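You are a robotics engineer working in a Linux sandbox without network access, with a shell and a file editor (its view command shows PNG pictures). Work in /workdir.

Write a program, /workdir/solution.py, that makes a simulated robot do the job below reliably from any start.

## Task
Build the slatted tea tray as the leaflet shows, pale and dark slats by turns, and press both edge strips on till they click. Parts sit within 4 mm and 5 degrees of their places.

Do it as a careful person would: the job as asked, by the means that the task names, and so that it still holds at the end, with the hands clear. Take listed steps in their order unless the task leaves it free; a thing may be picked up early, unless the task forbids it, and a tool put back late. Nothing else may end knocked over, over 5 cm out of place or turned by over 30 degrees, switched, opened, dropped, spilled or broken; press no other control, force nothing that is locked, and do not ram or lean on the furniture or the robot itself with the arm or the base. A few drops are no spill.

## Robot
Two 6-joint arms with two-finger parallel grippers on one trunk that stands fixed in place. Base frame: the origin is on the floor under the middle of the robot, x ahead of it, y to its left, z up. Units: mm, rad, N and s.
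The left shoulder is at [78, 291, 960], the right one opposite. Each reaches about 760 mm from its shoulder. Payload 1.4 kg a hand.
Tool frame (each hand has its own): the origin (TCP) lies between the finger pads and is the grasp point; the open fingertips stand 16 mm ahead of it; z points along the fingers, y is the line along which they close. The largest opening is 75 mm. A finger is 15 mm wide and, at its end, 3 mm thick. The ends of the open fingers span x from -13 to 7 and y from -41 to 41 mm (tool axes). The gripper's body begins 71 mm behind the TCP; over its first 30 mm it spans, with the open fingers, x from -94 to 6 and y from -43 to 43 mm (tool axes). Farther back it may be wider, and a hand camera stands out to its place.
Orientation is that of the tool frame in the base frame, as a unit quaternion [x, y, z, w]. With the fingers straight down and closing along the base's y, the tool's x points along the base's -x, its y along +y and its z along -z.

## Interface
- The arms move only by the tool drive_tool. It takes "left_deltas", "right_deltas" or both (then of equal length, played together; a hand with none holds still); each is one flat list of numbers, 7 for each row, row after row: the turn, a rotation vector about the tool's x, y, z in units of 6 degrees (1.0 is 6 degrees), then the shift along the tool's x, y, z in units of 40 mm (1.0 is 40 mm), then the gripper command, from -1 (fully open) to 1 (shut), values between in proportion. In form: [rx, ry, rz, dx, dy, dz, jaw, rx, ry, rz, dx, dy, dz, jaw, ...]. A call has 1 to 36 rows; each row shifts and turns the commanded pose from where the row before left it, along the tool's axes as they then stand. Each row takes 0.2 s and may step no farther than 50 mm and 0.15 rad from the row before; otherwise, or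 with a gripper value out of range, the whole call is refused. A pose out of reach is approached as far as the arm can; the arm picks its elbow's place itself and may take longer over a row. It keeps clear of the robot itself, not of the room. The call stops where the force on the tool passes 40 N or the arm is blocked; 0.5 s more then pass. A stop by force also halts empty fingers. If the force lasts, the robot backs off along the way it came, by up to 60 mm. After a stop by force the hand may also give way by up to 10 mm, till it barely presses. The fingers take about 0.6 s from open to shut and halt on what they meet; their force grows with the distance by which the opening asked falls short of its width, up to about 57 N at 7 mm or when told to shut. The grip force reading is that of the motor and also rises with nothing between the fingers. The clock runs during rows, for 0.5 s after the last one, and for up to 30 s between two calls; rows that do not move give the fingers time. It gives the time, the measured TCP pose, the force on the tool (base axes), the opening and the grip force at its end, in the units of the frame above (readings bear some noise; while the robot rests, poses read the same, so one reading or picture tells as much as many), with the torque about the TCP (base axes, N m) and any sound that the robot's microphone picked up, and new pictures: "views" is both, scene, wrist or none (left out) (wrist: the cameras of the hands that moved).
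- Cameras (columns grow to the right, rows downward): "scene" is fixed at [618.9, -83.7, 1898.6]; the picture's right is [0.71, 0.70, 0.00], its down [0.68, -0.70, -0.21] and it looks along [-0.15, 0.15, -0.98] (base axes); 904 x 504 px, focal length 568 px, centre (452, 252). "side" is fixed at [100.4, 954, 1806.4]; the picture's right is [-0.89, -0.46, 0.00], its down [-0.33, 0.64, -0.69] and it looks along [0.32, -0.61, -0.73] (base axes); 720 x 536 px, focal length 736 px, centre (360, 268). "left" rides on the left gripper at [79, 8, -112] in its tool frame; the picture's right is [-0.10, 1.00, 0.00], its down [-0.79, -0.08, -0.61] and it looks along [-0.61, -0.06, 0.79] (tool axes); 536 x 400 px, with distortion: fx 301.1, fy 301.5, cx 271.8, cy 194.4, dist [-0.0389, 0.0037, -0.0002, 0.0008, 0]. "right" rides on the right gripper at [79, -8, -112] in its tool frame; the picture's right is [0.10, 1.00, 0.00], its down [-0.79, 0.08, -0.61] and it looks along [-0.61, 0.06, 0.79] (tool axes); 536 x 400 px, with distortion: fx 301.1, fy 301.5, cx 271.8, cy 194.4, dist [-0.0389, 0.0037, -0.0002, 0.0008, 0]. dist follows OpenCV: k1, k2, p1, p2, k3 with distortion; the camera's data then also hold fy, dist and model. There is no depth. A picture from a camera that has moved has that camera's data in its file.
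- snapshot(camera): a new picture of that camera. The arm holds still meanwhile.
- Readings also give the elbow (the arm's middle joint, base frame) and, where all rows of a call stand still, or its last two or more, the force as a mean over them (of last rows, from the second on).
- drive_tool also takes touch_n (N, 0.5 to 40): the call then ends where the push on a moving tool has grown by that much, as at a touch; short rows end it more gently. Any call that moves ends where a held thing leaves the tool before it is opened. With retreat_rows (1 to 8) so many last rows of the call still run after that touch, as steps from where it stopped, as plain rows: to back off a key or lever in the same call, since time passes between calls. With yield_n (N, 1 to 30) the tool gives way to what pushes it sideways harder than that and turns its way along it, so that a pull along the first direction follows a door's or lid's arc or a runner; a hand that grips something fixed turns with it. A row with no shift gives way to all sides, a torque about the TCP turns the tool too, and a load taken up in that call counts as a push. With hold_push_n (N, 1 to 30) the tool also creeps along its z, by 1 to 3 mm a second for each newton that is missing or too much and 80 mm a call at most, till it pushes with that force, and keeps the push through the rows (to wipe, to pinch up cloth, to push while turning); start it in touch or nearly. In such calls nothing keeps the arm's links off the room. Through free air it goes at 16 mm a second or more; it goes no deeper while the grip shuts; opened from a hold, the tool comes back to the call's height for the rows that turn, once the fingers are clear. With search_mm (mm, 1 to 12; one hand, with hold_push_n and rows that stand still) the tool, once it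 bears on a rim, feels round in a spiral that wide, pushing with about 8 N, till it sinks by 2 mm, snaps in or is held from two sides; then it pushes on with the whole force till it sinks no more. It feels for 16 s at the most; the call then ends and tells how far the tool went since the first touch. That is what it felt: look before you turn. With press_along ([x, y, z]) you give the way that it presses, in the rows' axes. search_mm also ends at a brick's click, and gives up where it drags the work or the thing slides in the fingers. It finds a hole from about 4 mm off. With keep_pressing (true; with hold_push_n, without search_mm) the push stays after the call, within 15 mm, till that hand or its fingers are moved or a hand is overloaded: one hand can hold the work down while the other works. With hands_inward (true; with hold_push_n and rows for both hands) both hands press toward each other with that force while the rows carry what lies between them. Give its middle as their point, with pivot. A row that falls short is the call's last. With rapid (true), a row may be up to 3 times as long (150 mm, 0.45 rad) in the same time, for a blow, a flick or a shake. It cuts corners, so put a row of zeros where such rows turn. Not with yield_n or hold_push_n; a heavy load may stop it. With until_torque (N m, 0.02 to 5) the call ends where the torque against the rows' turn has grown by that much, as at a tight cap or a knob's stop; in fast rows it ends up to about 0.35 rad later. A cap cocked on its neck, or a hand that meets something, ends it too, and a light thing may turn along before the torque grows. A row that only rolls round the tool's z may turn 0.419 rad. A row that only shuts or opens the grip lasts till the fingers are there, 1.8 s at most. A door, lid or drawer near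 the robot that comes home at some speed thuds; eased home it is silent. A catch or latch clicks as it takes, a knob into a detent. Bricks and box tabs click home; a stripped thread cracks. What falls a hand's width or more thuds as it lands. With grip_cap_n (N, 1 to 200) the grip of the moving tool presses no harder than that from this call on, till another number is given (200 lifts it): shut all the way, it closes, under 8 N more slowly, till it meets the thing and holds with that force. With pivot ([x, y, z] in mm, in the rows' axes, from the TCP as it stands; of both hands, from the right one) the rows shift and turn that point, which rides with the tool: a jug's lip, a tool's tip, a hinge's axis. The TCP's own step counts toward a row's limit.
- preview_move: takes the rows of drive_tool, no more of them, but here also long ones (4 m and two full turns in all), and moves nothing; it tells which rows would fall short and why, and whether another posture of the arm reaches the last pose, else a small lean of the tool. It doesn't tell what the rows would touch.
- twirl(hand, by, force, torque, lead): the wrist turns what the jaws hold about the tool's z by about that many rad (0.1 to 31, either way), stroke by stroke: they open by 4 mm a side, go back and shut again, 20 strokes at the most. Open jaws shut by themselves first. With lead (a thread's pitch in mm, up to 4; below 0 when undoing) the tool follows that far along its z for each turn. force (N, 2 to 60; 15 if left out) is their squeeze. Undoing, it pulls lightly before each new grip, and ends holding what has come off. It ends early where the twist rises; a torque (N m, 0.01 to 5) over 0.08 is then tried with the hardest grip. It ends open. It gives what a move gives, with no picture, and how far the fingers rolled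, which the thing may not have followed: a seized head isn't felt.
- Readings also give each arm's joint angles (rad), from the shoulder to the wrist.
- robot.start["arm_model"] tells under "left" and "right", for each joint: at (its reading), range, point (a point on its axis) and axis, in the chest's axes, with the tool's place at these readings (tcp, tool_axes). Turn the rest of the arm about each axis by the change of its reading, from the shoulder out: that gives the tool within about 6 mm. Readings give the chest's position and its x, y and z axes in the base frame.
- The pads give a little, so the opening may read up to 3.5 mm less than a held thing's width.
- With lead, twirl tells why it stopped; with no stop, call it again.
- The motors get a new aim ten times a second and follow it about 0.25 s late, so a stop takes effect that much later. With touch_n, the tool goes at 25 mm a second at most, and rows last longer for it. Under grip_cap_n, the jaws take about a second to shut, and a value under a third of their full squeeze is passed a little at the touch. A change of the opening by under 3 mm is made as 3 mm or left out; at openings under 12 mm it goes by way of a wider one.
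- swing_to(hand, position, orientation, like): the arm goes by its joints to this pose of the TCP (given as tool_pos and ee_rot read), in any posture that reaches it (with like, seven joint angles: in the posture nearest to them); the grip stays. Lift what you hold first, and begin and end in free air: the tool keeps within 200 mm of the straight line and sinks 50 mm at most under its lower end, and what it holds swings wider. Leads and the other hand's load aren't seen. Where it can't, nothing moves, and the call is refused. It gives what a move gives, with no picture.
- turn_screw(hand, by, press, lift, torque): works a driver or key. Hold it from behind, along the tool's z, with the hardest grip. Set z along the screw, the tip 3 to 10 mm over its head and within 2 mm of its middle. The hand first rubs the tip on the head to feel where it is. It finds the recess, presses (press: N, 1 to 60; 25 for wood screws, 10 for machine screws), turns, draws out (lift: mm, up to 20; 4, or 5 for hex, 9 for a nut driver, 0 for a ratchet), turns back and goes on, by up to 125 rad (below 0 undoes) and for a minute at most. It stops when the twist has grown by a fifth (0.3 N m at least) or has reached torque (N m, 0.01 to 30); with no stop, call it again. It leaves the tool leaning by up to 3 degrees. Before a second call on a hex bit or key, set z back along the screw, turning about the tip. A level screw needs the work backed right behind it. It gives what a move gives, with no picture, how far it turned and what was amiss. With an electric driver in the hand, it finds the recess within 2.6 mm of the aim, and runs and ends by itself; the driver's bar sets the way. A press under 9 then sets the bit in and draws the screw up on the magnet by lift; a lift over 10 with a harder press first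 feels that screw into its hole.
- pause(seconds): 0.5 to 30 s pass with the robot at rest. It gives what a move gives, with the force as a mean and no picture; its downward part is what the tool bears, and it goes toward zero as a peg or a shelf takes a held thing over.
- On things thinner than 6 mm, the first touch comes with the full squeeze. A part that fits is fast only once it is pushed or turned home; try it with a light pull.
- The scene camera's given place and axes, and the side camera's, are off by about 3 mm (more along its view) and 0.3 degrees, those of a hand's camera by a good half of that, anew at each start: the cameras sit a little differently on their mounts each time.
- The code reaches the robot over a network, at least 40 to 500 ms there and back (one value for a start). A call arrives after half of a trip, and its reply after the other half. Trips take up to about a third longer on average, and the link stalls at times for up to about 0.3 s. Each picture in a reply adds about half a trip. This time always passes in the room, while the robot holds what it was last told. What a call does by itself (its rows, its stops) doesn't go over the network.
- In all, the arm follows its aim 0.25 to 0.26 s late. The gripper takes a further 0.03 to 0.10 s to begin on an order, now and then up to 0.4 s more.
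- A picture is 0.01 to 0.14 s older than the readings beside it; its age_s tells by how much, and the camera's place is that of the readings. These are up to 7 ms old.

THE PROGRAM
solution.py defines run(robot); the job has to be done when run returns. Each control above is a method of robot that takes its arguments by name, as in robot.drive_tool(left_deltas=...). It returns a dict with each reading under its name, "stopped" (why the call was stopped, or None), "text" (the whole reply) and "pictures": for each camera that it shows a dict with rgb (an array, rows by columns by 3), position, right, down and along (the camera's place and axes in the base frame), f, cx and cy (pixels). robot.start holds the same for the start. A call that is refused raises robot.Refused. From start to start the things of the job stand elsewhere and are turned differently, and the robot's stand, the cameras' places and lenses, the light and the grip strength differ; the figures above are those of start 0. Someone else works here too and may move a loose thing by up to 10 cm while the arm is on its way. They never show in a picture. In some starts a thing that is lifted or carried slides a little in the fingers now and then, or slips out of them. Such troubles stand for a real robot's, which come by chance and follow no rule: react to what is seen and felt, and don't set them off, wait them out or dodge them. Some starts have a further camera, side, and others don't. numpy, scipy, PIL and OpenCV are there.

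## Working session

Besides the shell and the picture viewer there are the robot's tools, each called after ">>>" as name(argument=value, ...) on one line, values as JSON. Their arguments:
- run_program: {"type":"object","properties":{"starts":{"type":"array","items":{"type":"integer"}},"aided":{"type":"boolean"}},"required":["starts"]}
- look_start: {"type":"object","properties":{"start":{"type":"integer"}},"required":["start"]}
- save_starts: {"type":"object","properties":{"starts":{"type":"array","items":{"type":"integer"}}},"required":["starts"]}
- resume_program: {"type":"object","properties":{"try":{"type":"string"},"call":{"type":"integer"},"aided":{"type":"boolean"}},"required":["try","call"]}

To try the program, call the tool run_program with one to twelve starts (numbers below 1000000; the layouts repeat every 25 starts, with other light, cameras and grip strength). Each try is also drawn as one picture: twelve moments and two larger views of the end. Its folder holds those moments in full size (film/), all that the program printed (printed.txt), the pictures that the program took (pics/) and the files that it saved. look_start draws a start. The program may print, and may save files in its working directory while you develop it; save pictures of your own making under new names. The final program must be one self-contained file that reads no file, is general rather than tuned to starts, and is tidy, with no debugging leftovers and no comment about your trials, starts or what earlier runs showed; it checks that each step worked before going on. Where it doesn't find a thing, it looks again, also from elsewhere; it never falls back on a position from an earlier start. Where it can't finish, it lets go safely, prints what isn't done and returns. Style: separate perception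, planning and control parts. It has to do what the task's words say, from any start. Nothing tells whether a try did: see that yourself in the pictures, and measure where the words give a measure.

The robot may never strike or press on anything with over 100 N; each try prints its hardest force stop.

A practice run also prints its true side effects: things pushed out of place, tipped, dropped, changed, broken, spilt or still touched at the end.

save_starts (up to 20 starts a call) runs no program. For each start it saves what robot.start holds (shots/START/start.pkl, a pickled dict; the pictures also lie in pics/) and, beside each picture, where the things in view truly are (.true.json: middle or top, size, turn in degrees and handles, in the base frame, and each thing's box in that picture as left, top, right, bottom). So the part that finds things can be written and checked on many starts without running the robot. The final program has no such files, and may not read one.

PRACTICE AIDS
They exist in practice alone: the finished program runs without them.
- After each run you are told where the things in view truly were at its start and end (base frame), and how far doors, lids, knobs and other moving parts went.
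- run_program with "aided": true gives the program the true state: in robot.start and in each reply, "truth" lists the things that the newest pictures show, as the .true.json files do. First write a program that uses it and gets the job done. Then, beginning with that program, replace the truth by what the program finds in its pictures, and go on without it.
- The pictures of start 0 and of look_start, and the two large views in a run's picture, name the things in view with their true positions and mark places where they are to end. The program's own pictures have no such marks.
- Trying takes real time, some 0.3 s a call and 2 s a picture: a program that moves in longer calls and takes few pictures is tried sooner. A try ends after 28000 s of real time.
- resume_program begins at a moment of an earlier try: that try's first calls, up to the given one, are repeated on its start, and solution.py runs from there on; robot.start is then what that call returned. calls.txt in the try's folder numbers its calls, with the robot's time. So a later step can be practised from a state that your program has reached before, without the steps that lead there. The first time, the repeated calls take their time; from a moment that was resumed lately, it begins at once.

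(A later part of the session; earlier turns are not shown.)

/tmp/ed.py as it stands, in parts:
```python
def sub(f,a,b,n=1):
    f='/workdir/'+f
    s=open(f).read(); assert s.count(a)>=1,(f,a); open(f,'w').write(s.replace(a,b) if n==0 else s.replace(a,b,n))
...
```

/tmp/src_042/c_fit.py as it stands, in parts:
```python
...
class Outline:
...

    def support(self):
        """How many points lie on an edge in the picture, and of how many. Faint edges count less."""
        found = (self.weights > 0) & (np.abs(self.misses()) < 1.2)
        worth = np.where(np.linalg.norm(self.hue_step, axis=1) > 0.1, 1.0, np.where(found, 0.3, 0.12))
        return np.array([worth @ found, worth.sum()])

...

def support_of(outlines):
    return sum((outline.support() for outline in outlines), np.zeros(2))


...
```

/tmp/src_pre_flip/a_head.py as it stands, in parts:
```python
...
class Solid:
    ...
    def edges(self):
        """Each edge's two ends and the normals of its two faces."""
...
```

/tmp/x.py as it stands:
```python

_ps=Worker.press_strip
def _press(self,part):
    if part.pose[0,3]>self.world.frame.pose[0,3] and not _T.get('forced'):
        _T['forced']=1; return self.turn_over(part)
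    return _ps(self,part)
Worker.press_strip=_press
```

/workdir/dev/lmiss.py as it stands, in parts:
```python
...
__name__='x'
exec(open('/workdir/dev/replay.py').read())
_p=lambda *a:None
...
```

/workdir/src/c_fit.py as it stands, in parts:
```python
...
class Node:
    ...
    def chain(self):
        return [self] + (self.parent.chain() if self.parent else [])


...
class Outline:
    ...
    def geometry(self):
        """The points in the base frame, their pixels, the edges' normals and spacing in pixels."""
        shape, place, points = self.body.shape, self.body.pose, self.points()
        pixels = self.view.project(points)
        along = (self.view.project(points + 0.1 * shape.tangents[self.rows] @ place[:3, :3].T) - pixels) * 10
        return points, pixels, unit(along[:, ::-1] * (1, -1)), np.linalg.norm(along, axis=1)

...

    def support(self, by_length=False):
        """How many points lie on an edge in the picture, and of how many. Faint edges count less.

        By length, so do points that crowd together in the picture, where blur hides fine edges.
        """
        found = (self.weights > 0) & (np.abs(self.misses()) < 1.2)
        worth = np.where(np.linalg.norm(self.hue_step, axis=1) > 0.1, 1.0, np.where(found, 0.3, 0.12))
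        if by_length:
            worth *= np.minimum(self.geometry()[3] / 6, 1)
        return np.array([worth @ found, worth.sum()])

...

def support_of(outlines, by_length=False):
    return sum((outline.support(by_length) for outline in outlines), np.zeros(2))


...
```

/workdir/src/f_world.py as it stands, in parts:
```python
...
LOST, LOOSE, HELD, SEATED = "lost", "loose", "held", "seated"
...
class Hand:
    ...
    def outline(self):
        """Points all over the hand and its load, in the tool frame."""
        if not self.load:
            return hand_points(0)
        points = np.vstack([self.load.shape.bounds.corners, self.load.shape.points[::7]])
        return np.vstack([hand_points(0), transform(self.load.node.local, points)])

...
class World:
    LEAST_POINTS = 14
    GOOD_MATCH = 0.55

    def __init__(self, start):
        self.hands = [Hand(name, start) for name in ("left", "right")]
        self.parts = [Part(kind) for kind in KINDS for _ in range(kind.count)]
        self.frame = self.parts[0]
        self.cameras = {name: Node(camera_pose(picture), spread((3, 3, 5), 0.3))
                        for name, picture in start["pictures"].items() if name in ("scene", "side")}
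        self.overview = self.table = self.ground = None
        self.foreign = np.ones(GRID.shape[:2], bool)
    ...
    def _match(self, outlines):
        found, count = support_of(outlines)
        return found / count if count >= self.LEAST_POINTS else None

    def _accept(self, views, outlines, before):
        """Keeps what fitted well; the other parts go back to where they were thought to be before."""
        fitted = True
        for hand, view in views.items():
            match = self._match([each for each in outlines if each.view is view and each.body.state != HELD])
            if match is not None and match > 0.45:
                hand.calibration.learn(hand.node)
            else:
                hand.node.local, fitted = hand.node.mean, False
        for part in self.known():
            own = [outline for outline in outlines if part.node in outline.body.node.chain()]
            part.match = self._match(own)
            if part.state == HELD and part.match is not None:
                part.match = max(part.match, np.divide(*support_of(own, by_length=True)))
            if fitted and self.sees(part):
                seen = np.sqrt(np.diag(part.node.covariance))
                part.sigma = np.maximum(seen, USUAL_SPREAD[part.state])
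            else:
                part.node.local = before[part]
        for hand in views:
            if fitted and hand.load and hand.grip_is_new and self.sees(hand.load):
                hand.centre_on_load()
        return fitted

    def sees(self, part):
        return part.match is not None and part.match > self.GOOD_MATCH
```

```bash
cd /workdir; cat > /tmp/e6.py <<'E'
import sys; sys.path.insert(0,'/workdir/dev')
from ed import *
sub('src/f_world.py','''            if part.state == HELD and part.match is not None:
                part.match = max(part.match, np.divide(*support_of(own, by_length=True)))
''','')
sub('src/f_world.py','''    GOOD_MATCH = 0.55
''','''    GOOD_MATCH, FAIR_MATCH = 0.55, 0.45
''')
sub('src/f_world.py','match is not None and match > 0.45:','match is not None and match > self.FAIR_MATCH:')
sub('src/f_world.py','''        return part.match is not None and part.match > self.GOOD_MATCH
''','''        """Whether the last look found a part. Shadows hide many edges of one that is held or in the frame."""
        return part.match is not None and part.match > (self.GOOD_MATCH if part.state == LOOSE else self.FAIR_MATCH)
''')
sub('src/f_world.py','''            own = [outline for outline in outlines if part.node in outline.body.node.chain()]
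            part.match = self._match(own)
''','''            part.match = self._match([each for each in outlines if part.node in each.body.node.chain()])
''')
sub('src/c_fit.py','''    def support(self, by_length=False):
        """How many points lie on an edge in the picture, and of how many. Faint edges count less.

        By length, so do points that crowd together in the picture, where blur hides fine edges.
        """
''','''    def support(self):
        """How many points lie on an edge in the picture, and of how many. Faint edges count less."""
''')
sub('src/c_fit.py','''        if by_length:
            worth *= np.minimum(self.geometry()[3] / 6, 1)
''','')
sub('src/c_fit.py','''def support_of(outlines, by_length=False):
    return sum((outline.support(by_length) for''','''def support_of(outlines):
    return sum((outline.support() for''')
E
python3 /tmp/e6.py; python3 dev/build.py; python3 dev/lint.py;  cat runs/04[24]*/trace.txt runs/050*/trace.txt runs/03[57]*/trace.txt 2>/dev/null| grep "LOOK.* ok" | grep -o " fr[0-9]*" | cut -c4- | awk '{C[int($1/5)*5]++} END{for(x in C) print x,C[x]}' | sort -n | tr '\n' ';'; grep -n "LOOK.* fr\(4[0-9]\|5[0-9]\)\b" runs/044*/trace.txt runs/050*/trace.txt runs/03[57]*/trace.txt | cut -c6-220
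```

```text
2443 lines
unused ['_', '__len__', 'run']
undefined []
long []
0 2;5 2;10 2;15 4;20 4;25 2;30 4;35 5;40 6;45 7;50 11;55 17;60 47;65 75;70 135;75 198;80 478;85 939;90 724;95 444;100 30;044_start125/trace.txt:24:  76.6 #25   LOOK 8 ok l[-0.1  1.   0.2][ 0. -0. -0.] M88 fr45
044_start125/trace.txt:203: 365.5 #217   LOOK 42 ok r[ 0.7 -0.2 -0.4][ 0.   0.1 -0. ] M99 fr54
044_start125/trace.txt:308: 540.3 #329   LOOK 61 ok r[ 0.2 -0.2 -0.2][ 0.1  0.  -0. ] M97 fr48
044_start125/trace.txt:353: 630.1 #376   LOOK 69 ok r[ 0.2 -0.2 -0.5][ 0.   0.1 -0. ] M97 fr49
044_start127/trace.txt:463: 758.0 #472   LOOK 88 ok r[ 0.2 -0.3  0.5][ 0.1 -0.3  0.1] M100 fr42 da100*
044_start132/trace.txt:46: 122.5 #48   LOOK 12 ok r[ 0.6  0.3 -1. ][ 0.  -0.2  0. ] M95 fr50
044_start133/trace.txt:510:1040.0 #515   LOOK 93 ok l[-0.1 -0.4 -0.1][ 0.3 -0.1 -0.1] M100 fr54 pa61
044_start135/trace.txt:233: 399.4 #247   LOOK 49 ok r[-0.1 -0.1 -0.1][ 0.   0.1 -0. ] M98 fr57
044_start135/trace.txt:295: 504.5 #313   LOOK 61 ok r[ 0.8 -0.3 -0.3][ 0.2 -0.   0.1] M96 fr57 pa43
044_start135/trace.txt:414: 726.4 #433   LOOK 82 ok l[-0.3  0.8 -0. ][-0.  0.  0.] M100 fr58
044_start136/trace.txt:24:  80.2 #25   LOOK 8 ok l[ 0.1 -0.1  0.8][ 0.  -0.   0.1] M95 fr41 ed55
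044_start136/trace.txt:329: 618.9 #346   LOOK 65 ok r[0.2 0.8 0.1][ 0.1 -0.1 -0.1] M96 fr58 pa66
044_start139/trace.txt:24:  82.0 #25   LOOK 8 ok l[ 1.  -2.5 -0.8][0.1 0.1 0.1] M96 fr52 ed60 pa44
044_start145/trace.txt:258: 427.9 #273   LOOK 53 ok r[ 1.1  0.2 -0.3][0.3 0.3 0.1] M96 fr47
050_start14/trace.txt:24:  79.7 #26   LOOK 8 ok l[ 0.4 -2.  -0.3][0.1 0.  0.1] M99 fr59 ed56
050_start148/trace.txt:379: 771.7 #390   LOOK 71 ok l[ 0.7 -0.2 -0.7][ 0.1  0.2 -0.1] M100 fr59 be51 pa72
050_start2/trace.txt:7:  24.1 #6    LOOK 1 ok l[-0.3 -1.9 -4.8][-0.5 -2.1  3.9] fr48* be97* be98*
050_start2/trace.txt:470: 765.1 #478   LOOK 89 ok r[ 0.6 -0.1 -0.1][-0.  -0.1  0.1] M100 fr41
050_start2/trace.txt:670:1109.7 #680   LOOK 125 ok l[ 0.3  0.4 -0.4][-0.1  0.1  0.1] M72 fr54 ed54 ed72
035_start35/trace.txt:325: 536.9 #356   LOOK 67 ok r[-0.3  1.4  0.4][ 0.  0. -0.] M98 fr59 pa63
035_start36/trace.txt:435: 880.6 #448   LOOK 78 ok r[0.8 0.6 0. ][-0.1  0.  -0.1] M100 fr50
035_start49/trace.txt:90: 187.1 #98   LOOK 20 ok l[-0.1  0.2  0.2][-0.   0.1 -0. ] grip[-0.1  0.9 -1. ][ 0.1 -0.  -0. ] M100 fr59 ed100
035_start49/trace.txt:306: 532.5 #319   LOOK 61 ok l[ 0.2 -0.5 -1. ][0.1 0.2 0. ] M100 fr56 be53 pa59
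035_start49/trace.txt:336: 584.1 #351   LOOK 67 ok r[ 0.4  0.2 -0.6][0.2 0.2 0. ] M98 fr55 pa54
035_start49/trace.txt:467: 804.0 #483   LOOK 90 ok l[0.3 0.1 0.1][ 0.   0.  -0.1] M99 fr57
037_start42/trace.txt:370: 560.1 #374   LOOK 69 ok r[ 0.  -0.3  0.2][-0.1  0.   0. ] M100 fr52 da58
037_start50/trace.txt:307: 516.9 #332   LOOK 62 ok r[-0.6  2.   0.6][ 0.   0.1 -0.1] M100 fr59 pa60
037_start50/trace.txt:309: 519.9 #334   LOOK 63 ok r[ 0.1  0.  -0.3][ 0.1  0.  -0. ] M98 fr45 pa65 da74
037_start52/trace.txt:43: 109.4 #44   LOOK 12 ok l[ 0.3 -0.1  0.2][-0.  0. -0.] M93 fr59
037_start52/trace.txt:178: 337.7 #180   LOOK 36 ok l[-0.  -0.2 -0.1][-0.2  0.1 -0. ] M97 fr59
037_start52/trace.txt:432: 770.9 #442   LOOK 83 ok r[ 0.3  0.1 -0.1][ 0.1 -0.  -0.1] M87 fr40
037_start52/trace.txt:506: 901.9 #511   LOOK 94 ok r[ 0.4 -0.6  0.8][ 0.  -0.2  0.1] M100 fr42
037_start57/trace.txt:419: 775.1 #415   LOOK 78 ok r[ 0.1 -1.4 -0.4][ 0.1 -0.1 -0.1] M92 fr45
037_start67/trace.txt:397: 691.7 #422   LOOK 77 ok r[-0.  -0.4 -0. ][-0.1  0.1  0. ] M94 fr54 da56
037_start70/trace.txt:24:  78.6 #24   LOOK 8 ok l[0.  0.1 0.1][-0.1  0.   0.1] M95 fr58
037_start70/trace.txt:76: 151.8 #77   LOOK 18 ok l[-0.6 -0.2 -0. ][-0.1 -0.1 -0.1] M100 fr53
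037_start70/trace.txt:124: 221.9 #131   LOOK 26 ok l[-0.6 -0.1  0.4][ 0.1 -0.  -0.1] grip[ 0.   0.2 -0.6][ 0.1 -0.2 -0. ] M100 fr52 ed100
037_start70/trace.txt:381: 623.5 #401   LOOK 76 ok l[ 0.1 -0.1 -0.1][ 0.   0.3 -0. ] M96 fr55 be39 pa50
037_start70/trace.txt:456: 757.1 #478   LOOK 90 ok r[ 0.7  0.1 -0.1][ 0.1 -0.1 -0. ] M97 fr44 ed4
037_start70/trace.txt:543: 923.3 #558   LOOK 103 ok l[-0.4  0.3  0.4][-0.1  0.   0. ] M100 fr59 be43 be46 pa55 da71
037_start72/trace.txt:78: 155.2 #82   LOOK 18 ok l[-0.3  0.1 -0.1][-0.1 -0.1 -0.1] M100 fr51
```

```bash
cd /workdir; dev/b /tmp/x.py
```

```text
2591 lines
```

>>> run_program(starts=[14,2,21,9])

```text
start 14: the program ran to its end; ended at 1592 s after 896 calls; force stops 0; side effects: none; picture: runs/051_start14/film.png
truly, at the start (base frame, mm): tea tray frame middle [582.0, 18.0, 775.0], turned 96.0 degrees; drip pan middle [542.0, 400.0, 751.0], turned 4.0 degrees; notched bearer middle [500.0, 285.0, 750.0], turned 5.0 degrees; notched bearer middle [476.0, 222.0, 750.0], turned 7.0 degrees; pale slat middle [353.0, -239.0, 746.0], turned -98.0 degrees; dark slat middle [566.0, -251.0, 746.0], turned -91.0 degrees; pale slat middle [415.0, -258.0, 746.0], turned -92.0 degrees; dark slat middle [617.0, -261.0, 746.0], turned -95.0 degrees; pale slat middle [462.0, -231.0, 746.0], turned -89.0 degrees; dark slat middle [774.0, -185.0, 746.0], turned -173.0 degrees; pale slat middle [522.0, -240.0, 746.0], turned -91.0 degrees; edge strip middle [359.0, 34.0, 746.0], turned -90.0 degrees; edge strip middle [408.0, 28.0, 746.0], turned -90.0 degrees; short upright middle [457.0, 530.0, 790.0], turned -90.0 degrees; short upright middle [457.0, 590.0, 790.0], turned -90.0 degrees; short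 upright middle [457.0, 650.0, 790.0], turned -90.0 degrees
truly, at the end (base frame, mm): tea tray frame middle [434.0, 13.0, 775.0], turned 91.0 degrees; drip pan middle [436.0, 14.0, 763.0], turned -89.0 degrees; notched bearer middle [394.0, 12.0, 786.0], turned -89.0 degrees; notched bearer middle [474.0, 13.0, 786.0], turned -89.0 degrees; pale slat middle [434.0, -98.0, 794.0], turned -179.0 degrees; dark slat middle [433.0, 12.0, 794.0], turned 1.0 degrees; pale slat middle [431.0, 124.0, 794.0], turned -179.0 degrees; dark slat middle [434.0, -61.0, 794.0], turned -179.0 degrees; pale slat middle [435.0, -24.0, 794.0], turned 1.0 degrees; dark slat middle [432.0, 87.0, 794.0], turned -180.0 degrees; pale slat middle [434.0, 50.0, 794.0], turned 0.0 degrees; edge strip middle [510.0, 14.0, 807.0], turned -89.0 degrees; edge strip middle [358.0, 12.0, 807.0], turned -89.0 degrees; short upright middle [457.0, 530.0, 790.0], turned -90.0 degrees; short upright middle [457.0, 590.0, 790.0], turned -90.0 degrees; short upright middle [457.0, 650.0, 790.0], turned -90.0 degrees
Setback: left arm: the drip pan slipped out
Setback: the edge strip did not click
Setback: the edge strip did not click
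The tray is built.
END cpu 141 wall 1760 12 seated 2 clicked

start 2: the program ran to its end; ended at 1495 s after 910 calls; force stops 0; side effects: none; picture: runs/051_start2/film.png
truly, at the start (base frame, mm): tea tray frame middle [573.0, 84.0, 775.0], turned -91.0 degrees; drip pan middle [450.0, 453.0, 751.0], turned -3.0 degrees; notched bearer middle [480.0, 325.0, 750.0], turned 2.0 degrees; notched bearer middle [516.0, 283.0, 750.0], turned -1.0 degrees; pale slat middle [349.0, -180.0, 746.0], turned -77.0 degrees; dark slat middle [551.0, -177.0, 746.0], turned -92.0 degrees; pale slat middle [407.0, -188.0, 746.0], turned -89.0 degrees; dark slat middle [601.0, -172.0, 746.0], turned -97.0 degrees; pale slat middle [458.0, -255.0, 746.0], turned 83.0 degrees; dark slat middle [759.0, -190.0, 746.0], turned 59.0 degrees; pale slat middle [507.0, -180.0, 746.0], turned -91.0 degrees; edge strip middle [333.0, 128.0, 746.0], turned 91.0 degrees; edge strip middle [430.0, 57.0, 746.0], turned -95.0 degrees
truly, at the end (base frame, mm): tea tray frame middle [425.0, 78.0, 775.0], turned -90.0 degrees; drip pan middle [425.0, 79.0, 763.0], turned -90.0 degrees; notched bearer middle [465.0, 78.0, 786.0], turned -90.0 degrees; notched bearer middle [385.0, 78.0, 786.0], turned -90.0 degrees; pale slat middle [425.0, 41.0, 794.0], turned 0.0 degrees; dark slat middle [424.0, 4.0, 794.0], turned -180.0 degrees; pale slat middle [425.0, -33.0, 794.0], turned -180.0 degrees; dark slat middle [426.0, 78.0, 794.0], turned -180.0 degrees; pale slat middle [426.0, 115.0, 794.0], turned 0.0 degrees; dark slat middle [423.0, 152.0, 794.0], turned 0.0 degrees; pale slat middle [424.0, 189.0, 794.0], turned -180.0 degrees; edge strip middle [349.0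, 78.0, 807.0], turned 90.0 degrees; edge strip middle [501.0, 79.0, 807.0], turned -90.0 degrees; short upright middle [457.0, 580.0, 790.0], turned -90.0 degrees; short upright middle [457.0, 640.0, 790.0], turned -90.0 degrees; short upright middle [457.0, 700.0, 790.0], turned -90.0 degrees
Setback: right arm: the edge strip slipped out
Setback: the edge strip did not click
Setback: the edge strip did not click
The tray is built.
END cpu 140 wall 1645 12 seated 2 clicked

start 21: the program ran to its end; ended at 1307 s after 801 calls; force stops 0; side effects: none; picture: runs/051_start21/film.png
truly, at the start (base frame, mm): tea tray frame middle [551.0, 47.0, 775.0], turned -85.0 degrees; drip pan middle [493.0, 392.0, 751.0], turned -5.0 degrees; notched bearer middle [509.0, 268.0, 750.0], turned -2.0 degrees; notched bearer middle [515.0, 235.0, 750.0], turned 0.0 degrees; pale slat middle [335.0, -219.0, 746.0], turned -67.0 degrees; dark slat middle [566.0, -228.0, 746.0], turned -76.0 degrees; pale slat middle [406.0, -232.0, 746.0], turned -88.0 degrees; dark slat middle [650.0, -249.0, 746.0], turned 97.0 degrees; pale slat middle [457.0, -280.0, 746.0], turned -87.0 degrees; dark slat middle [764.0, -219.0, 746.0], turned 98.0 degrees; pale slat middle [505.0, -260.0, 746.0], turned -94.0 degrees; edge strip middle [340.0, 57.0, 746.0], turned -90.0 degrees; edge strip middle [403.0, 62.0, 746.0], turned -90.0 degrees
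truly, at the end (base frame, mm): tea tray frame middle [425.0, 38.0, 775.0], turned -91.0 degrees; drip pan middle [424.0, 39.0, 763.0], turned -91.0 degrees; notched bearer middle [385.0, 38.0, 786.0], turned -91.0 degrees; notched bearer middle [465.0, 37.0, 786.0], turned -91.0 degrees; pale slat middle [426.0, 148.0, 794.0], turned -1.0 degrees; dark slat middle [426.0, 38.0, 794.0], turned -1.0 degrees; pale slat middle [422.0, -73.0, 794.0], turned -1.0 degrees; dark slat middle [423.0, -37.0, 794.0], turned 179.0 degrees; pale slat middle [426.0, 75.0, 794.0], turned 0.0 degrees; dark slat middle [425.0, 111.0, 794.0], turned 180.0 degrees; pale slat middle [423.0, 1.0, 794.0], turned 179.0 degrees; edge strip middle [501.0, 37.0, 807.0], turned -91.0 degrees; edge strip middle [349.0, 39.0, 807.0], turned -91.0 degrees; short upright middle [457.0, 530.0, 790.0], turned -90.0 degrees; short upright middle [457.0, 590.0, 790.0], turned -90.0 degrees; short upright middle [457.0, 650.0, 790.0], turned -90.0 degrees
Setback: the edge strip did not click
Setback: the edge strip did not click
The tray is built.
END cpu 128 wall 1456 12 seated 2 clicked

start 9: the program ran to its end; ended at 1586 s after 951 calls; force stops 0; side effects: none; picture: runs/051_start9/film.png
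truly, at the start (base frame, mm): tea tray frame middle [582.0, 35.0, 775.0], turned -84.0 degrees; drip pan middle [452.0, 405.0, 751.0], turned 1.0 degrees; notched bearer middle [516.0, 293.0, 750.0], turned -6.0 degrees; notched bearer middle [488.0, 226.0, 750.0], turned 2.0 degrees; pale slat middle [339.0, -233.0, 746.0], turned -86.0 degrees; dark slat middle [560.0, -214.0, 746.0], turned -96.0 degrees; pale slat middle [409.0, -249.0, 746.0], turned -92.0 degrees; dark slat middle [617.0, -236.0, 746.0], turned -85.0 degrees; pale slat middle [458.0, -233.0, 746.0], turned -91.0 degrees; dark slat middle [752.0, -236.0, 746.0], turned 74.0 degrees; pale slat middle [508.0, -216.0, 746.0], turned -88.0 degrees; edge strip middle [339.0, 19.0, 746.0], turned -86.0 degrees; edge strip middle [407.0, -1.0, 746.0], turned -90.0 degrees
truly, at the end (base frame, mm): tea tray frame middle [420.0, 26.0, 775.0], turned -90.0 degrees; drip pan middle [419.0, 26.0, 763.0], turned -89.0 degrees; notched bearer middle [460.0, 26.0, 786.0], turned -90.0 degrees; notched bearer middle [380.0, 26.0, 786.0], turned -90.0 degrees; pale slat middle [420.0, -11.0, 794.0], turned 0.0 degrees; dark slat middle [421.0, 26.0, 794.0], turned 180.0 degrees; pale slat middle [420.0, 63.0, 794.0], turned 0.0 degrees; dark slat middle [421.0, -48.0, 794.0], turned 0.0 degrees; pale slat middle [420.0, -85.0, 794.0], turned 0.0 degrees; dark slat middle [421.0, 100.0, 794.0], turned 0.0 degrees; pale slat middle [419.0, 137.0, 794.0], turned -179.0 degrees; edge strip middle [344.0, 25.0, 807.0], turned -90.0 degrees; edge strip middle [496.0, 26.0, 807.0], turned -90.0 degrees; short upright middle [457.0, 530.0, 790.0], turned -90.0 degrees; short upright middle [457.0, 590.0, 790.0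], turned -90.0 degrees; short upright middle [457.0, 650.0, 790.0], turned -90.0 degrees
Setback: left arm: the edge strip slipped out
Setback: left arm: the edge strip slipped out
Setback: the edge strip did not click
Setback: the edge strip did not click
The tray is built.
END cpu 146 wall 1728 12 seated 2 clicked
```

```bash
cd /workdir; rm -rf /tmp/src_051; cp -r src /tmp/src_051; dev/b; df -h /workdir | tail -1
```

```text
2582 lines
/dev/vda        252G   10G   72G  13% /
```

>>> run_program(starts=[150,151,153,154,155,156,157,160,161,162,163,165])

```text
start 150: the program ran to its end; ended at 1039 s after 612 calls; force stops 0; side effects: none; picture: runs/052_start150/film.png
truly, at the start (base frame, mm): tea tray frame middle [542.0, 103.0, 775.0], turned -89.0 degrees; drip pan middle [523.0, 425.0, 751.0], turned -3.0 degrees; notched bearer middle [515.0, 328.0, 750.0], turned 0.0 degrees; notched bearer middle [509.0, 292.0, 750.0], turned 2.0 degrees; pale slat middle [351.0, -231.0, 746.0], turned -102.0 degrees; dark slat middle [557.0, -184.0, 746.0], turned -90.0 degrees; pale slat middle [409.0, -201.0, 746.0], turned -92.0 degrees; dark slat middle [615.0, -160.0, 746.0], turned -98.0 degrees; pale slat middle [456.0, -192.0, 746.0], turned -90.0 degrees; dark slat middle [744.0, -114.0, 746.0], turned 33.0 degrees; pale slat middle [511.0, -203.0, 746.0], turned -92.0 degrees; edge strip middle [342.0, 90.0, 746.0], turned -94.0 degrees; edge strip middle [405.0, 98.0, 746.0], turned -90.0 degrees
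truly, at the end (base frame, mm): tea tray frame middle [433.0, 101.0, 775.0], turned -89.0 degrees; drip pan middle [435.0, 100.0, 763.0], turned -89.0 degrees; notched bearer middle [393.0, 100.0, 786.0], turned -89.0 degrees; notched bearer middle [473.0, 102.0, 786.0], turned -89.0 degrees; pale slat middle [433.0, -10.0, 794.0], turned -179.0 degrees; dark slat middle [432.0, 26.0, 794.0], turned -179.0 degrees; pale slat middle [434.0, 63.0, 794.0], turned -179.0 degrees; dark slat middle [434.0, 101.0, 794.0], turned -179.0 degrees; pale slat middle [432.0, 137.0, 794.0], turned -179.0 degrees; dark slat middle [431.0, 175.0, 794.0], turned 1.0 degrees; pale slat middle [430.0, 212.0, 794.0], turned -180.0 degrees; edge strip middle [357.0, 100.0, 807.0], turned -89.0 degrees; edge strip middle [509.0, 101.0, 807.0], turned -89.0 degrees; short upright middle [457.0, 580.0, 790.0], turned -90.0 degrees; short upright middle [457.0, 640.0, 790.0], turned -90.0 degrees; short upright middle [457.0, 700.0, 790.0], turned -90.0 degrees
The tray is built.
END cpu 117 wall 1477 12 seated 2 clicked

start 151: the program ran to its end; ended at 1572 s after 815 calls; force stops 0; side effects: none; picture: runs/052_start151/film.png
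truly, at the start (base frame, mm): tea tray frame middle [568.0, 3.0, 775.0], turned -93.0 degrees; drip pan middle [516.0, 352.0, 751.0], turned 2.0 degrees; notched bearer middle [523.0, 226.0, 750.0], turned -4.0 degrees; notched bearer middle [499.0, 182.0, 750.0], turned -1.0 degrees; pale slat middle [346.0, -309.0, 746.0], turned 74.0 degrees; dark slat middle [572.0, -237.0, 746.0], turned -87.0 degrees; pale slat middle [407.0, -288.0, 746.0], turned -89.0 degrees; dark slat middle [645.0, -276.0, 746.0], turned -91.0 degrees; pale slat middle [455.0, -342.0, 746.0], turned 84.0 degrees; dark slat middle [763.0, -256.0, 746.0], turned 98.0 degrees; pale slat middle [512.0, -244.0, 746.0], turned -98.0 degrees; edge strip middle [353.0, -8.0, 746.0], turned -95.0 degrees; edge strip middle [417.0, -2.0, 746.0], turned -89.0 degrees
truly, at the end (base frame, mm): tea tray frame middle [430.0, -4.0, 775.0], turned -90.0 degrees; drip pan middle [430.0, -3.0, 763.0], turned -90.0 degrees; notched bearer middle [390.0, -5.0, 786.0], turned -90.0 degrees; notched bearer middle [470.0, -4.0, 786.0], turned -90.0 degrees; pale slat middle [430.0, -116.0, 794.0], turned 0.0 degrees; dark slat middle [429.0, -4.0, 794.0], turned -179.0 degrees; pale slat middle [429.0, 33.0, 794.0], turned 1.0 degrees; dark slat middle [429.0, -78.0, 794.0], turned 1.0 degrees; pale slat middle [430.0, -42.0, 794.0], turned 0.0 degrees; dark slat middle [429.0, 70.0, 794.0], turned -180.0 degrees; pale slat middle [431.0, 106.0, 794.0], turned -179.0 degrees; edge strip middle [506.0, -4.0, 807.0], turned -90.0 degrees; edge strip middle [354.0, -4.0, 807.0], turned -90.0 degrees; short upright middle [457.0, 540.0, 790.0], turned -90.0 degrees; short upright middle [457.0, 480.0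, 790.0], turned -90.0 degrees; short upright middle [457.0, 600.0, 790.0], turned -90.0 degrees
Setback: the edge strip does not go in
The tray is built.
END cpu 138 wall 2308 12 seated 2 clicked

start 153: the program ran to its end; ended at 944 s after 571 calls; force stops 0; side effects: none; picture: runs/052_start153/film.png
truly, at the start (base frame, mm): tea tray frame middle [585.0, 88.0, 775.0], turned -83.0 degrees; drip pan middle [473.0, 448.0, 751.0], turned 5.0 degrees; notched bearer middle [528.0, 334.0, 750.0], turned 1.0 degrees; notched bearer middle [515.0, 292.0, 750.0], turned 1.0 degrees; pale slat middle [346.0, -136.0, 746.0], turned -87.0 degrees; dark slat middle [550.0, -176.0, 746.0], turned -92.0 degrees; pale slat middle [394.0, -209.0, 746.0], turned -87.0 degrees; dark slat middle [600.0, -166.0, 746.0], turned -89.0 degrees; pale slat middle [456.0, -182.0, 746.0], turned -93.0 degrees; dark slat middle [732.0, -159.0, 746.0], turned 70.0 degrees; pale slat middle [507.0, -180.0, 746.0], turned -91.0 degrees; edge strip middle [334.0, 115.0, 746.0], turned -89.0 degrees; edge strip middle [434.0, 106.0, 746.0], turned -94.0 degrees
truly, at the end (base frame, mm): tea tray frame middle [427.0, 93.0, 775.0], turned -90.0 degrees; drip pan middle [426.0, 93.0, 763.0], turned -90.0 degrees; notched bearer middle [467.0, 93.0, 786.0], turned -90.0 degrees; notched bearer middle [387.0, 92.0, 786.0], turned -90.0 degrees; pale slat middle [426.0, 203.0, 794.0], turned 1.0 degrees; dark slat middle [426.0, 19.0, 794.0], turned -179.0 degrees; pale slat middle [426.0, -18.0, 794.0], turned -180.0 degrees; dark slat middle [427.0, 92.0, 794.0], turned -179.0 degrees; pale slat middle [426.0, 56.0, 794.0], turned -180.0 degrees;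 dark slat middle [425.0, 167.0, 794.0], turned 0.0 degrees; pale slat middle [427.0, 129.0, 794.0], turned -179.0 degrees; edge strip middle [503.0, 93.0, 807.0], turned -90.0 degrees; edge strip middle [351.0, 92.0, 807.0], turned -90.0 degrees; short upright middle [457.0, 580.0, 790.0], turned -90.0 degrees; short upright middle [457.0, 640.0, 790.0], turned -90.0 degrees; short upright middle [457.0, 700.0, 790.0], turned -90.0 degrees
The tray is built.
END cpu 110 wall 1303 12 seated 2 clicked

start 154: the program ran to its end; ended at 1225 s after 642 calls; force stops 0; side effects: none; picture: runs/052_start154/film.png
truly, at the start (base frame, mm): tea tray frame middle [573.0, 137.0, 775.0], turned 75.0 degrees; drip pan middle [490.0, 491.0, 751.0], turned 2.0 degrees; notched bearer middle [565.0, 376.0, 750.0], turned 0.0 degrees; notched bearer middle [524.0, 341.0, 750.0], turned 2.0 degrees; pale slat middle [358.0, -173.0, 746.0], turned -90.0 degrees; dark slat middle [556.0, -122.0, 746.0], turned -92.0 degrees; pale slat middle [401.0, -132.0, 746.0], turned -88.0 degrees; dark slat middle [633.0, -118.0, 746.0], turned -85.0 degrees; pale slat middle [459.0, -158.0, 746.0], turned -87.0 degrees; dark slat middle [774.0, -153.0, 746.0], turned 32.0 degrees; pale slat middle [506.0, -126.0, 746.0], turned -89.0 degrees; edge strip middle [344.0, 104.0, 746.0], turned -94.0 degrees; edge strip middle [405.0, 157.0, 746.0], turned -89.0 degrees
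truly, at the end (base frame, mm): tea tray frame middle [436.0, 127.0, 775.0], turned 89.0 degrees; drip pan middle [436.0, 126.0, 763.0], turned -91.0 degrees; notched bearer middle [475.0, 126.0, 786.0], turned -91.0 degrees; notched bearer middle [396.0, 127.0, 786.0], turned -91.0 degrees; pale slat middle [433.0, 15.0, 794.0], turned 179.0 degrees; dark slat middle [435.0, 53.0, 794.0], turned 179.0 degrees; pale slat middle [434.0, 89.0, 794.0], turned -1.0 degrees; dark slat middle [437.0, 126.0, 794.0], turned 179.0 degrees; pale slat middle [436.0, 163.0, 794.0], turned -1.0 degrees; dark slat middle [436.0, 200.0, 794.0], turned -1.0 degrees; pale slat middle [437.0, 238.0, 794.0], turned 179.0 degrees; edge strip middle [360.0, 128.0, 807.0], turned -91.0 degrees; edge strip middle [512.0, 125.0, 807.0], turned -91.0 degrees; short upright middle [457.0, 630.0, 790.0], turned -90.0 degrees; short upright middle [457.0, 690.0, 790.0], turned -90.0 degrees; short upright middle [457.0, 750.0, 790.0], turned -90.0 degrees
Setback: the edge strip is not where it was
The tray is built.
END cpu 130 wall 1582 12 seated 2 clicked

start 155: the program ran to its end; ended at 1228 s after 720 calls; force stops 3, the hardest at 40 N; side effects: none; picture: runs/052_start155/film.png
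truly, at the start (base frame, mm): tea tray frame middle [578.0, 133.0, 775.0], turned -91.0 degrees; drip pan middle [495.0, 497.0, 751.0], turned -4.0 degrees; notched bearer middle [541.0, 377.0, 750.0], turned 3.0 degrees; notched bearer middle [493.0, 337.0, 750.0], turned -1.0 degrees; pale slat middle [352.0, -155.0, 746.0], turned -94.0 degrees; dark slat middle [555.0, -150.0, 746.0], turned -92.0 degrees; pale slat middle [408.0, -135.0, 746.0], turned -94.0 degrees; dark slat middle [604.0, -156.0, 746.0], turned -89.0 degrees; pale slat middle [452.0, -137.0, 746.0], turned -91.0 degrees; dark slat middle [768.0, -133.0, 746.0], turned 100.0 degrees; pale slat middle [507.0, -143.0, 746.0], turned -86.0 degrees; edge strip middle [343.0, 157.0, 746.0], turned -90.0 degrees; edge strip middle [423.0, 156.0, 746.0], turned -90.0 degrees
truly, at the end (base frame, mm): tea tray frame middle [430.0, 130.0, 775.0], turned -90.0 degrees; drip pan middle [431.0, 130.0, 763.0], turned -90.0 degrees; notched bearer middle [470.0, 130.0, 786.0], turned -90.0 degrees; notched bearer middle [390.0, 130.0, 786.0], turned -90.0 degrees; pale slat middle [430.0, 19.0, 794.0], turned -180.0 degrees; dark slat middle [430.0, 56.0, 794.0], turned 180.0 degrees; pale slat middle [429.0, 167.0, 794.0], turned 0.0 degrees; dark slat middle [428.0, 130.0, 794.0], turned 179.0 degrees; pale slat middle [432.0, 241.0, 794.0], turned -1.0 degrees; dark slat middle [429.0, 204.0, 794.0], turned 0.0 degrees; pale slat middle [429.0, 93.0, 794.0], turned 180.0 degrees; edge strip middle [506.0, 129.0, 807.0], turned -90.0 degrees; edge strip middle [354.0, 131.0, 807.0], turned -91.0 degrees; short upright middle [457.0, 630.0, 790.0], turned -90.0 degrees; short upright middle [457.0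, 690.0, 790.0], turned -90.0 degrees; short upright middle [457.0, 750.0, 790.0], turned -90.0 degrees
Setback: the dark slat is not where it was
Setback: right arm: stopped in row 8 (right hand): the force on the tool passed its limit at 40 N (the readings are from after the stop); the commanded pose is now the measured one
Setback: right arm: stopped in row 1 (right hand): the force on the tool passed its limit at 40 N (the readings are from after the stop); the commanded pose is now the measured one
Setback: right arm: stopped in row 3 (right hand): the force on the tool passed its limit at 40 N (the readings are from after the stop); the commanded pose is now the measured one
The tray is built.
END cpu 134 wall 1749 12 seated 2 clicked

start 156: the program ran to its end; ended at 1120 s after 640 calls; force stops 0; side effects: none; picture: runs/052_start156/film.png
truly, at the start (base frame, mm): tea tray frame middle [581.0, 38.0, 775.0], turned -92.0 degrees; drip pan middle [461.0, 378.0, 751.0], turned 0.0 degrees; notched bearer middle [472.0, 275.0, 750.0], turned -4.0 degrees; notched bearer middle [520.0, 220.0, 750.0], turned 0.0 degrees; pale slat middle [333.0, -234.0, 746.0], turned -87.0 degrees; dark slat middle [557.0, -234.0, 746.0], turned -90.0 degrees; pale slat middle [412.0, -209.0, 746.0], turned -86.0 degrees; dark slat middle [623.0, -245.0, 746.0], turned -86.0 degrees; pale slat middle [457.0, -234.0, 746.0], turned -90.0 degrees; dark slat middle [765.0, -230.0, 746.0], turned 128.0 degrees; pale slat middle [503.0, -233.0, 746.0], turned -90.0 degrees; edge strip middle [333.0, 40.0, 746.0], turned -89.0 degrees; edge strip middle [420.0, 40.0, 746.0], turned -88.0 degrees
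truly, at the end (base frame, mm): tea tray frame middle [428.0, 36.0, 775.0], turned -89.0 degrees; drip pan middle [426.0, 36.0, 763.0], turned -89.0 degrees; notched bearer middle [467.0, 36.0, 786.0], turned -89.0 degrees; notched bearer middle [388.0, 35.0, 786.0], turned -89.0 degrees; pale slat middle [427.0, 146.0, 794.0], turned 1.0 degrees; dark slat middle [428.0, -38.0, 794.0], turned 1.0 degrees; pale slat middle [428.0, -75.0, 794.0], turned -179.0 degrees; dark slat middle [428.0, 35.0, 794.0], turned 1.0 degrees; pale slat middle [427.0, -1.0, 794.0], turned -179.0 degrees; dark slat middle [425.0, 110.0, 794.0], turned -179.0 degrees; pale slat middle [426.0, 72.0, 794.0], turned -179.0 degrees; edge strip middle [504.0, 37.0, 807.0], turned -89.0 degrees; edge strip middle [352.0, 35.0, 807.0], turned -89.0 degrees; short upright middle [457.0, 530.0, 790.0], turned -90.0 degrees; tall upright middle [553.0, 530.0, 826.0], turned -90.0 degrees; slotted block middle [505.0, 590.0, 750.0], turned -90.0 degrees
The tray is built.
END cpu 122 wall 1529 12 seated 2 clicked

start 157: the program ran to its end; ended at 1668 s after 830 calls; force stops 0; side effects: none; picture: runs/052_start157/film.png
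truly, at the start (base frame, mm): tea tray frame middle [550.0, -53.0, 775.0], turned -89.0 degrees; drip pan middle [481.0, 280.0, 751.0], turned 4.0 degrees; notched bearer middle [518.0, 169.0, 750.0], turned 1.0 degrees; notched bearer middle [468.0, 130.0, 750.0], turned 0.0 degrees; pale slat middle [363.0, -339.0, 746.0], turned -89.0 degrees; dark slat middle [559.0, -329.0, 746.0], turned -89.0 degrees; pale slat middle [411.0, -311.0, 746.0], turned -91.0 degrees; dark slat middle [633.0, -323.0, 746.0], turned -95.0 degrees; pale slat middle [459.0, -353.0, 746.0], turned -87.0 degrees; dark slat middle [719.0, -287.0, 746.0], turned 99.0 degrees; pale slat middle [515.0, -353.0, 746.0], turned -89.0 degrees; edge strip middle [349.0, -51.0, 746.0], turned -87.0 degrees; edge strip middle [421.0, -67.0, 746.0], turned -90.0 degrees
truly, at the end (base frame, mm): tea tray frame middle [423.0, -45.0, 775.0], turned -90.0 degrees; drip pan middle [425.0, -44.0, 763.0], turned -90.0 degrees; notched bearer middle [383.0, -45.0, 786.0], turned -90.0 degrees; notched bearer middle [464.0, -44.0, 786.0], turned -90.0 degrees; pale slat middle [425.0, -8.0, 794.0], turned 0.0 degrees; dark slat middle [422.0, 29.0, 794.0], turned -180.0 degrees; pale slat middle [423.0, -82.0, 794.0], turned 0.0 degrees; dark slat middle [422.0, -45.0, 794.0], turned -180.0 degrees; pale slat middle [422.0, -155.0, 794.0], turned 1.0 degrees; dark slat middle [423.0, -119.0, 794.0], turned -180.0 degrees; pale slat middle [423.0, 67.0, 794.0], turned 1.0 degrees; edge strip middle [347.0, -45.0, 807.0], turned -90.0 degrees; edge strip middle [499.0, -45.0, 807.0], turned -90.0 degrees; short upright middle [457.0, 430.0, 790.0], turned -90.0 degrees; slotted block middle [505.0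, 490.0, 750.0], turned -90.0 degrees; tall upright middle [553.0, 430.0, 826.0], turned -90.0 degrees
Setback: the frame is not where it was
Setback: the edge strip does not go in
The tray is built.
END cpu 148 wall 2242 12 seated 2 clicked

start 160: the program ran to its end; ended at 895 s after 528 calls; force stops 0; side effects: none; picture: runs/052_start160/film.png
truly, at the start (base frame, mm): tea tray frame middle [547.0, 37.0, 775.0], turned -87.0 degrees; drip pan middle [543.0, 394.0, 751.0], turned 1.0 degrees; notched bearer middle [538.0, 276.0, 750.0], turned -3.0 degrees; notched bearer middle [461.0, 238.0, 750.0], turned 1.0 degrees; pale slat middle [342.0, -223.0, 746.0], turned -86.0 degrees; dark slat middle [560.0, -213.0, 746.0], turned -90.0 degrees; pale slat middle [407.0, -252.0, 746.0], turned -99.0 degrees; dark slat middle [615.0, -220.0, 746.0], turned -80.0 degrees; pale slat middle [457.0, -234.0, 746.0], turned -90.0 degrees; dark slat middle [684.0, -220.0, 746.0], turned 105.0 degrees; pale slat middle [504.0, -237.0, 746.0], turned -92.0 degrees; edge strip middle [337.0, 59.0, 746.0], turned -100.0 degrees; edge strip middle [411.0, 45.0, 746.0], turned -90.0 degrees
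truly, at the end (base frame, mm): tea tray frame middle [423.0, 33.0, 775.0], turned -89.0 degrees; drip pan middle [425.0, 33.0, 763.0], turned -90.0 degrees; notched bearer middle [463.0, 34.0, 786.0], turned -90.0 degrees; notched bearer middle [384.0, 32.0, 786.0], turned -90.0 degrees; pale slat middle [424.0, -4.0, 794.0], turned 1.0 degrees; dark slat middle [423.0, -41.0, 794.0], turned -179.0 degrees; pale slat middle [422.0, 70.0, 794.0], turned -179.0 degrees; dark slat middle [423.0, 33.0, 794.0], turned 1.0 degrees; pale slat middle [424.0, -78.0, 794.0], turned 1.0 degrees; dark slat middle [423.0, 107.0, 794.0], turned -179.0 degrees; pale slat middle [423.0, 144.0, 794.0], turned -179.0 degrees; edge strip middle [499.0, 34.0, 807.0], turned -89.0 degrees; edge strip middle [347.0, 33.0, 807.0], turned -89.0 degrees; short upright middle [457.0, 530.0, 790.0], turned -90.0 degrees; short upright middle [457.0, 590.0, 790.0], turned -90.0 degrees; short upright middle [457.0, 650.0, 790.0], turned -90.0 degrees
The tray is built.
END cpu 107 wall 1322 12 seated 2 clicked

start 161: the program ran to its end; ended at 1064 s after 626 calls; force stops 0; side effects: none; picture: runs/052_start161/film.png
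truly, at the start (base frame, mm): tea tray frame middle [559.0, 53.0, 775.0], turned 94.0 degrees; drip pan middle [560.0, 390.0, 751.0], turned 176.0 degrees; notched bearer middle [516.0, 278.0, 750.0], turned -4.0 degrees; notched bearer middle [515.0, 235.0, 750.0], turned 0.0 degrees; pale slat middle [356.0, -180.0, 746.0], turned -89.0 degrees; dark slat middle [559.0, -240.0, 746.0], turned -92.0 degrees; pale slat middle [411.0, -238.0, 746.0], turned -88.0 degrees; dark slat middle [608.0, -215.0, 746.0], turned -89.0 degrees; pale slat middle [458.0, -204.0, 746.0], turned -92.0 degrees; dark slat middle [672.0, -262.0, 746.0], turned 102.0 degrees; pale slat middle [507.0, -194.0, 746.0], turned -95.0 degrees; edge strip middle [364.0, 66.0, 746.0], turned 90.0 degrees; edge strip middle [411.0, 45.0, 746.0], turned -90.0 degrees; short upright middle [457.0, 530.0, 790.0], turned -90.0 degrees
truly, at the end (base frame, mm): tea tray frame middle [433.0, 48.0, 775.0], turned 90.0 degrees; drip pan middle [435.0, 48.0, 763.0], turned 90.0 degrees; notched bearer middle [393.0, 48.0, 786.0], turned -89.0 degrees; notched bearer middle [473.0, 49.0, 786.0], turned -90.0 degrees; pale slat middle [433.0, -63.0, 794.0], turned -179.0 degrees; dark slat middle [433.0, -25.0, 794.0], turned -179.0 degrees; pale slat middle [432.0, 85.0, 794.0], turned -179.0 degrees; dark slat middle [432.0, 48.0, 794.0], turned -180.0 degrees; pale slat middle [432.0, 159.0, 794.0], turned -179.0 degrees; dark slat middle [432.0, 122.0, 794.0], turned -179.0 degrees; pale slat middle [432.0, 11.0, 794.0], turned -179.0 degrees; edge strip middle [509.0, 48.0, 807.0], turned 90.0 degrees; edge strip middle [357.0, 47.0, 807.0], turned -90.0 degrees; short upright middle [457.0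, 530.0, 790.0], turned -90.0 degrees; short upright middle [457.0, 590.0, 790.0], turned -90.0 degrees; short upright middle [457.0, 650.0, 790.0], turned -90.0 degrees
The tray is built.
END cpu 110 wall 1556 12 seated 2 clicked

start 162: the program ran to its end; ended at 941 s after 574 calls; force stops 0; side effects: none; picture: runs/052_start162/film.png
truly, at the start (base frame, mm): tea tray frame middle [566.0, 27.0, 775.0], turned -97.0 degrees; drip pan middle [570.0, 399.0, 751.0], turned 6.0 degrees; notched bearer middle [502.0, 282.0, 750.0], turned -4.0 degrees; notched bearer middle [548.0, 222.0, 750.0], turned 2.0 degrees; pale slat middle [354.0, -260.0, 746.0], turned -90.0 degrees; dark slat middle [563.0, -234.0, 746.0], turned -91.0 degrees; pale slat middle [402.0, -227.0, 746.0], turned -97.0 degrees; dark slat middle [607.0, -221.0, 746.0], turned -90.0 degrees; pale slat middle [457.0, -234.0, 746.0], turned -90.0 degrees; dark slat middle [691.0, -222.0, 746.0], turned -67.0 degrees; pale slat middle [510.0, -238.0, 746.0], turned -91.0 degrees; edge strip middle [346.0, 62.0, 746.0], turned -84.0 degrees; edge strip middle [417.0, 16.0, 746.0], turned -89.0 degrees
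truly, at the end (base frame, mm): tea tray frame middle [416.0, 20.0, 775.0], turned -90.0 degrees; drip pan middle [417.0, 20.0, 763.0], turned -90.0 degrees; notched bearer middle [377.0, 20.0, 786.0], turned -90.0 degrees; notched bearer middle [456.0, 20.0, 786.0], turned -90.0 degrees; pale slat middle [415.0, -91.0, 794.0], turned 0.0 degrees; dark slat middle [415.0, -53.0, 794.0], turned -180.0 degrees; pale slat middle [415.0, -17.0, 794.0], turned 180.0 degrees; dark slat middle [415.0, 21.0, 794.0], turned 0.0 degrees; pale slat middle [416.0, 131.0, 794.0], turned 180.0 degrees; dark slat middle [416.0, 94.0, 794.0], turned 0.0 degrees; pale slat middle [415.0, 57.0, 794.0], turned 180.0 degrees; edge strip middle [340.0, 20.0, 807.0], turned -90.0 degrees; edge strip middle [492.0, 20.0, 807.0], turned -90.0 degrees; short upright middle [457.0, 530.0, 790.0], turned -90.0 degrees; short upright middle [457.0, 590.0, 790.0], turned -90.0 degrees; short upright middle [457.0, 650.0, 790.0], turned -90.0 degrees
Setback: the edge strip is not where it was
The tray is built.
END cpu 114 wall 1295 12 seated 2 clicked

start 163: the program ran to its end; ended at 1137 s after 636 calls; force stops 0; side effects: none; picture: runs/052_start163/film.png
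truly, at the start (base frame, mm): tea tray frame middle [564.0, -10.0, 775.0], turned -99.0 degrees; drip pan middle [575.0, 352.0, 751.0], turned 6.0 degrees; notched bearer middle [531.0, 233.0, 750.0], turned -6.0 degrees; notched bearer middle [515.0, 185.0, 750.0], turned 0.0 degrees; pale slat middle [345.0, -289.0, 746.0], turned -86.0 degrees; dark slat middle [560.0, -288.0, 746.0], turned -92.0 degrees; pale slat middle [416.0, -266.0, 746.0], turned -89.0 degrees; dark slat middle [606.0, -287.0, 746.0], turned -90.0 degrees; pale slat middle [459.0, -289.0, 746.0], turned -90.0 degrees; dark slat middle [752.0, -313.0, 746.0], turned -121.0 degrees; pale slat middle [508.0, -279.0, 746.0], turned -85.0 degrees; edge strip middle [353.0, -17.0, 746.0], turned -89.0 degrees; edge strip middle [408.0, -19.0, 746.0], turned -91.0 degrees
truly, at the end (base frame, mm): tea tray frame middle [426.0, -11.0, 775.0], turned -89.0 degrees; drip pan middle [428.0, -10.0, 763.0], turned -89.0 degrees; notched bearer middle [467.0, -10.0, 786.0], turned -89.0 degrees; notched bearer middle [386.0, -11.0, 786.0], turned -89.0 degrees; pale slat middle [425.0, 26.0, 794.0], turned 1.0 degrees; dark slat middle [427.0, -11.0, 794.0], turned 1.0 degrees; pale slat middle [424.0, 100.0, 794.0], turned 1.0 degrees; dark slat middle [424.0, 63.0, 794.0], turned 1.0 degrees; pale slat middle [426.0, -48.0, 794.0], turned 1.0 degrees; dark slat middle [426.0, -85.0, 794.0], turned -179.0 degrees; pale slat middle [427.0, -122.0, 794.0], turned 1.0 degrees; edge strip middle [502.0, -10.0, 807.0], turned -89.0 degrees; edge strip middle [350.0, -12.0, 807.0], turned -89.0 degrees; short upright middle [457.0, 540.0, 790.0], turned -90.0 degrees; short upright middle [457.0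, 480.0, 790.0], turned -90.0 degrees; short upright middle [457.0, 600.0, 790.0], turned -90.0 degrees
The tray is built.
END cpu 116 wall 1564 12 seated 2 clicked

start 165: the program ran to its end; ended at 1033 s after 600 calls; force stops 0; side effects: none; picture: runs/052_start165/film.png
truly, at the start (base frame, mm): tea tray frame middle [543.0, 47.0, 775.0], turned -90.0 degrees; drip pan middle [495.0, 392.0, 751.0], turned 5.0 degrees; notched bearer middle [552.0, 271.0, 750.0], turned -2.0 degrees; notched bearer middle [470.0, 227.0, 750.0], turned 0.0 degrees; pale slat middle [335.0, -194.0, 746.0], turned 68.0 degrees; dark slat middle [557.0, -207.0, 746.0], turned -89.0 degrees; pale slat middle [404.0, -244.0, 746.0], turned -90.0 degrees; dark slat middle [606.0, -213.0, 746.0], turned -86.0 degrees; pale slat middle [451.0, -275.0, 746.0], turned -88.0 degrees; dark slat middle [721.0, -233.0, 746.0], turned -170.0 degrees; pale slat middle [507.0, -230.0, 746.0], turned -91.0 degrees; edge strip middle [345.0, 49.0, 746.0], turned -91.0 degrees; edge strip middle [411.0, 45.0, 746.0], turned -90.0 degrees
truly, at the end (base frame, mm): tea tray frame middle [438.0, 44.0, 775.0], turned -89.0 degrees; drip pan middle [439.0, 45.0, 763.0], turned -89.0 degrees; notched bearer middle [398.0, 44.0, 786.0], turned -89.0 degrees; notched bearer middle [478.0, 45.0, 786.0], turned -89.0 degrees; pale slat middle [439.0, -67.0, 794.0], turned 1.0 degrees; dark slat middle [438.0, -30.0, 794.0], turned -179.0 degrees; pale slat middle [438.0, 7.0, 794.0], turned 1.0 degrees; dark slat middle [437.0, 44.0, 794.0], turned -179.0 degrees; pale slat middle [436.0, 81.0, 794.0], turned 1.0 degrees; dark slat middle [435.0, 118.0, 794.0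], turned -179.0 degrees; pale slat middle [436.0, 155.0, 794.0], turned -179.0 degrees; edge strip middle [362.0, 43.0, 807.0], turned -89.0 degrees; edge strip middle [514.0, 46.0, 807.0], turned -89.0 degrees; short upright middle [457.0, 530.0, 790.0], turned -90.0 degrees; short upright middle [457.0, 590.0, 790.0], turned -90.0 degrees; short upright middle [457.0, 650.0, 790.0], turned -90.0 degrees
Setback: the dark slat is not where it was
The tray is built.
END cpu 122 wall 1440 12 seated 2 clicked
```

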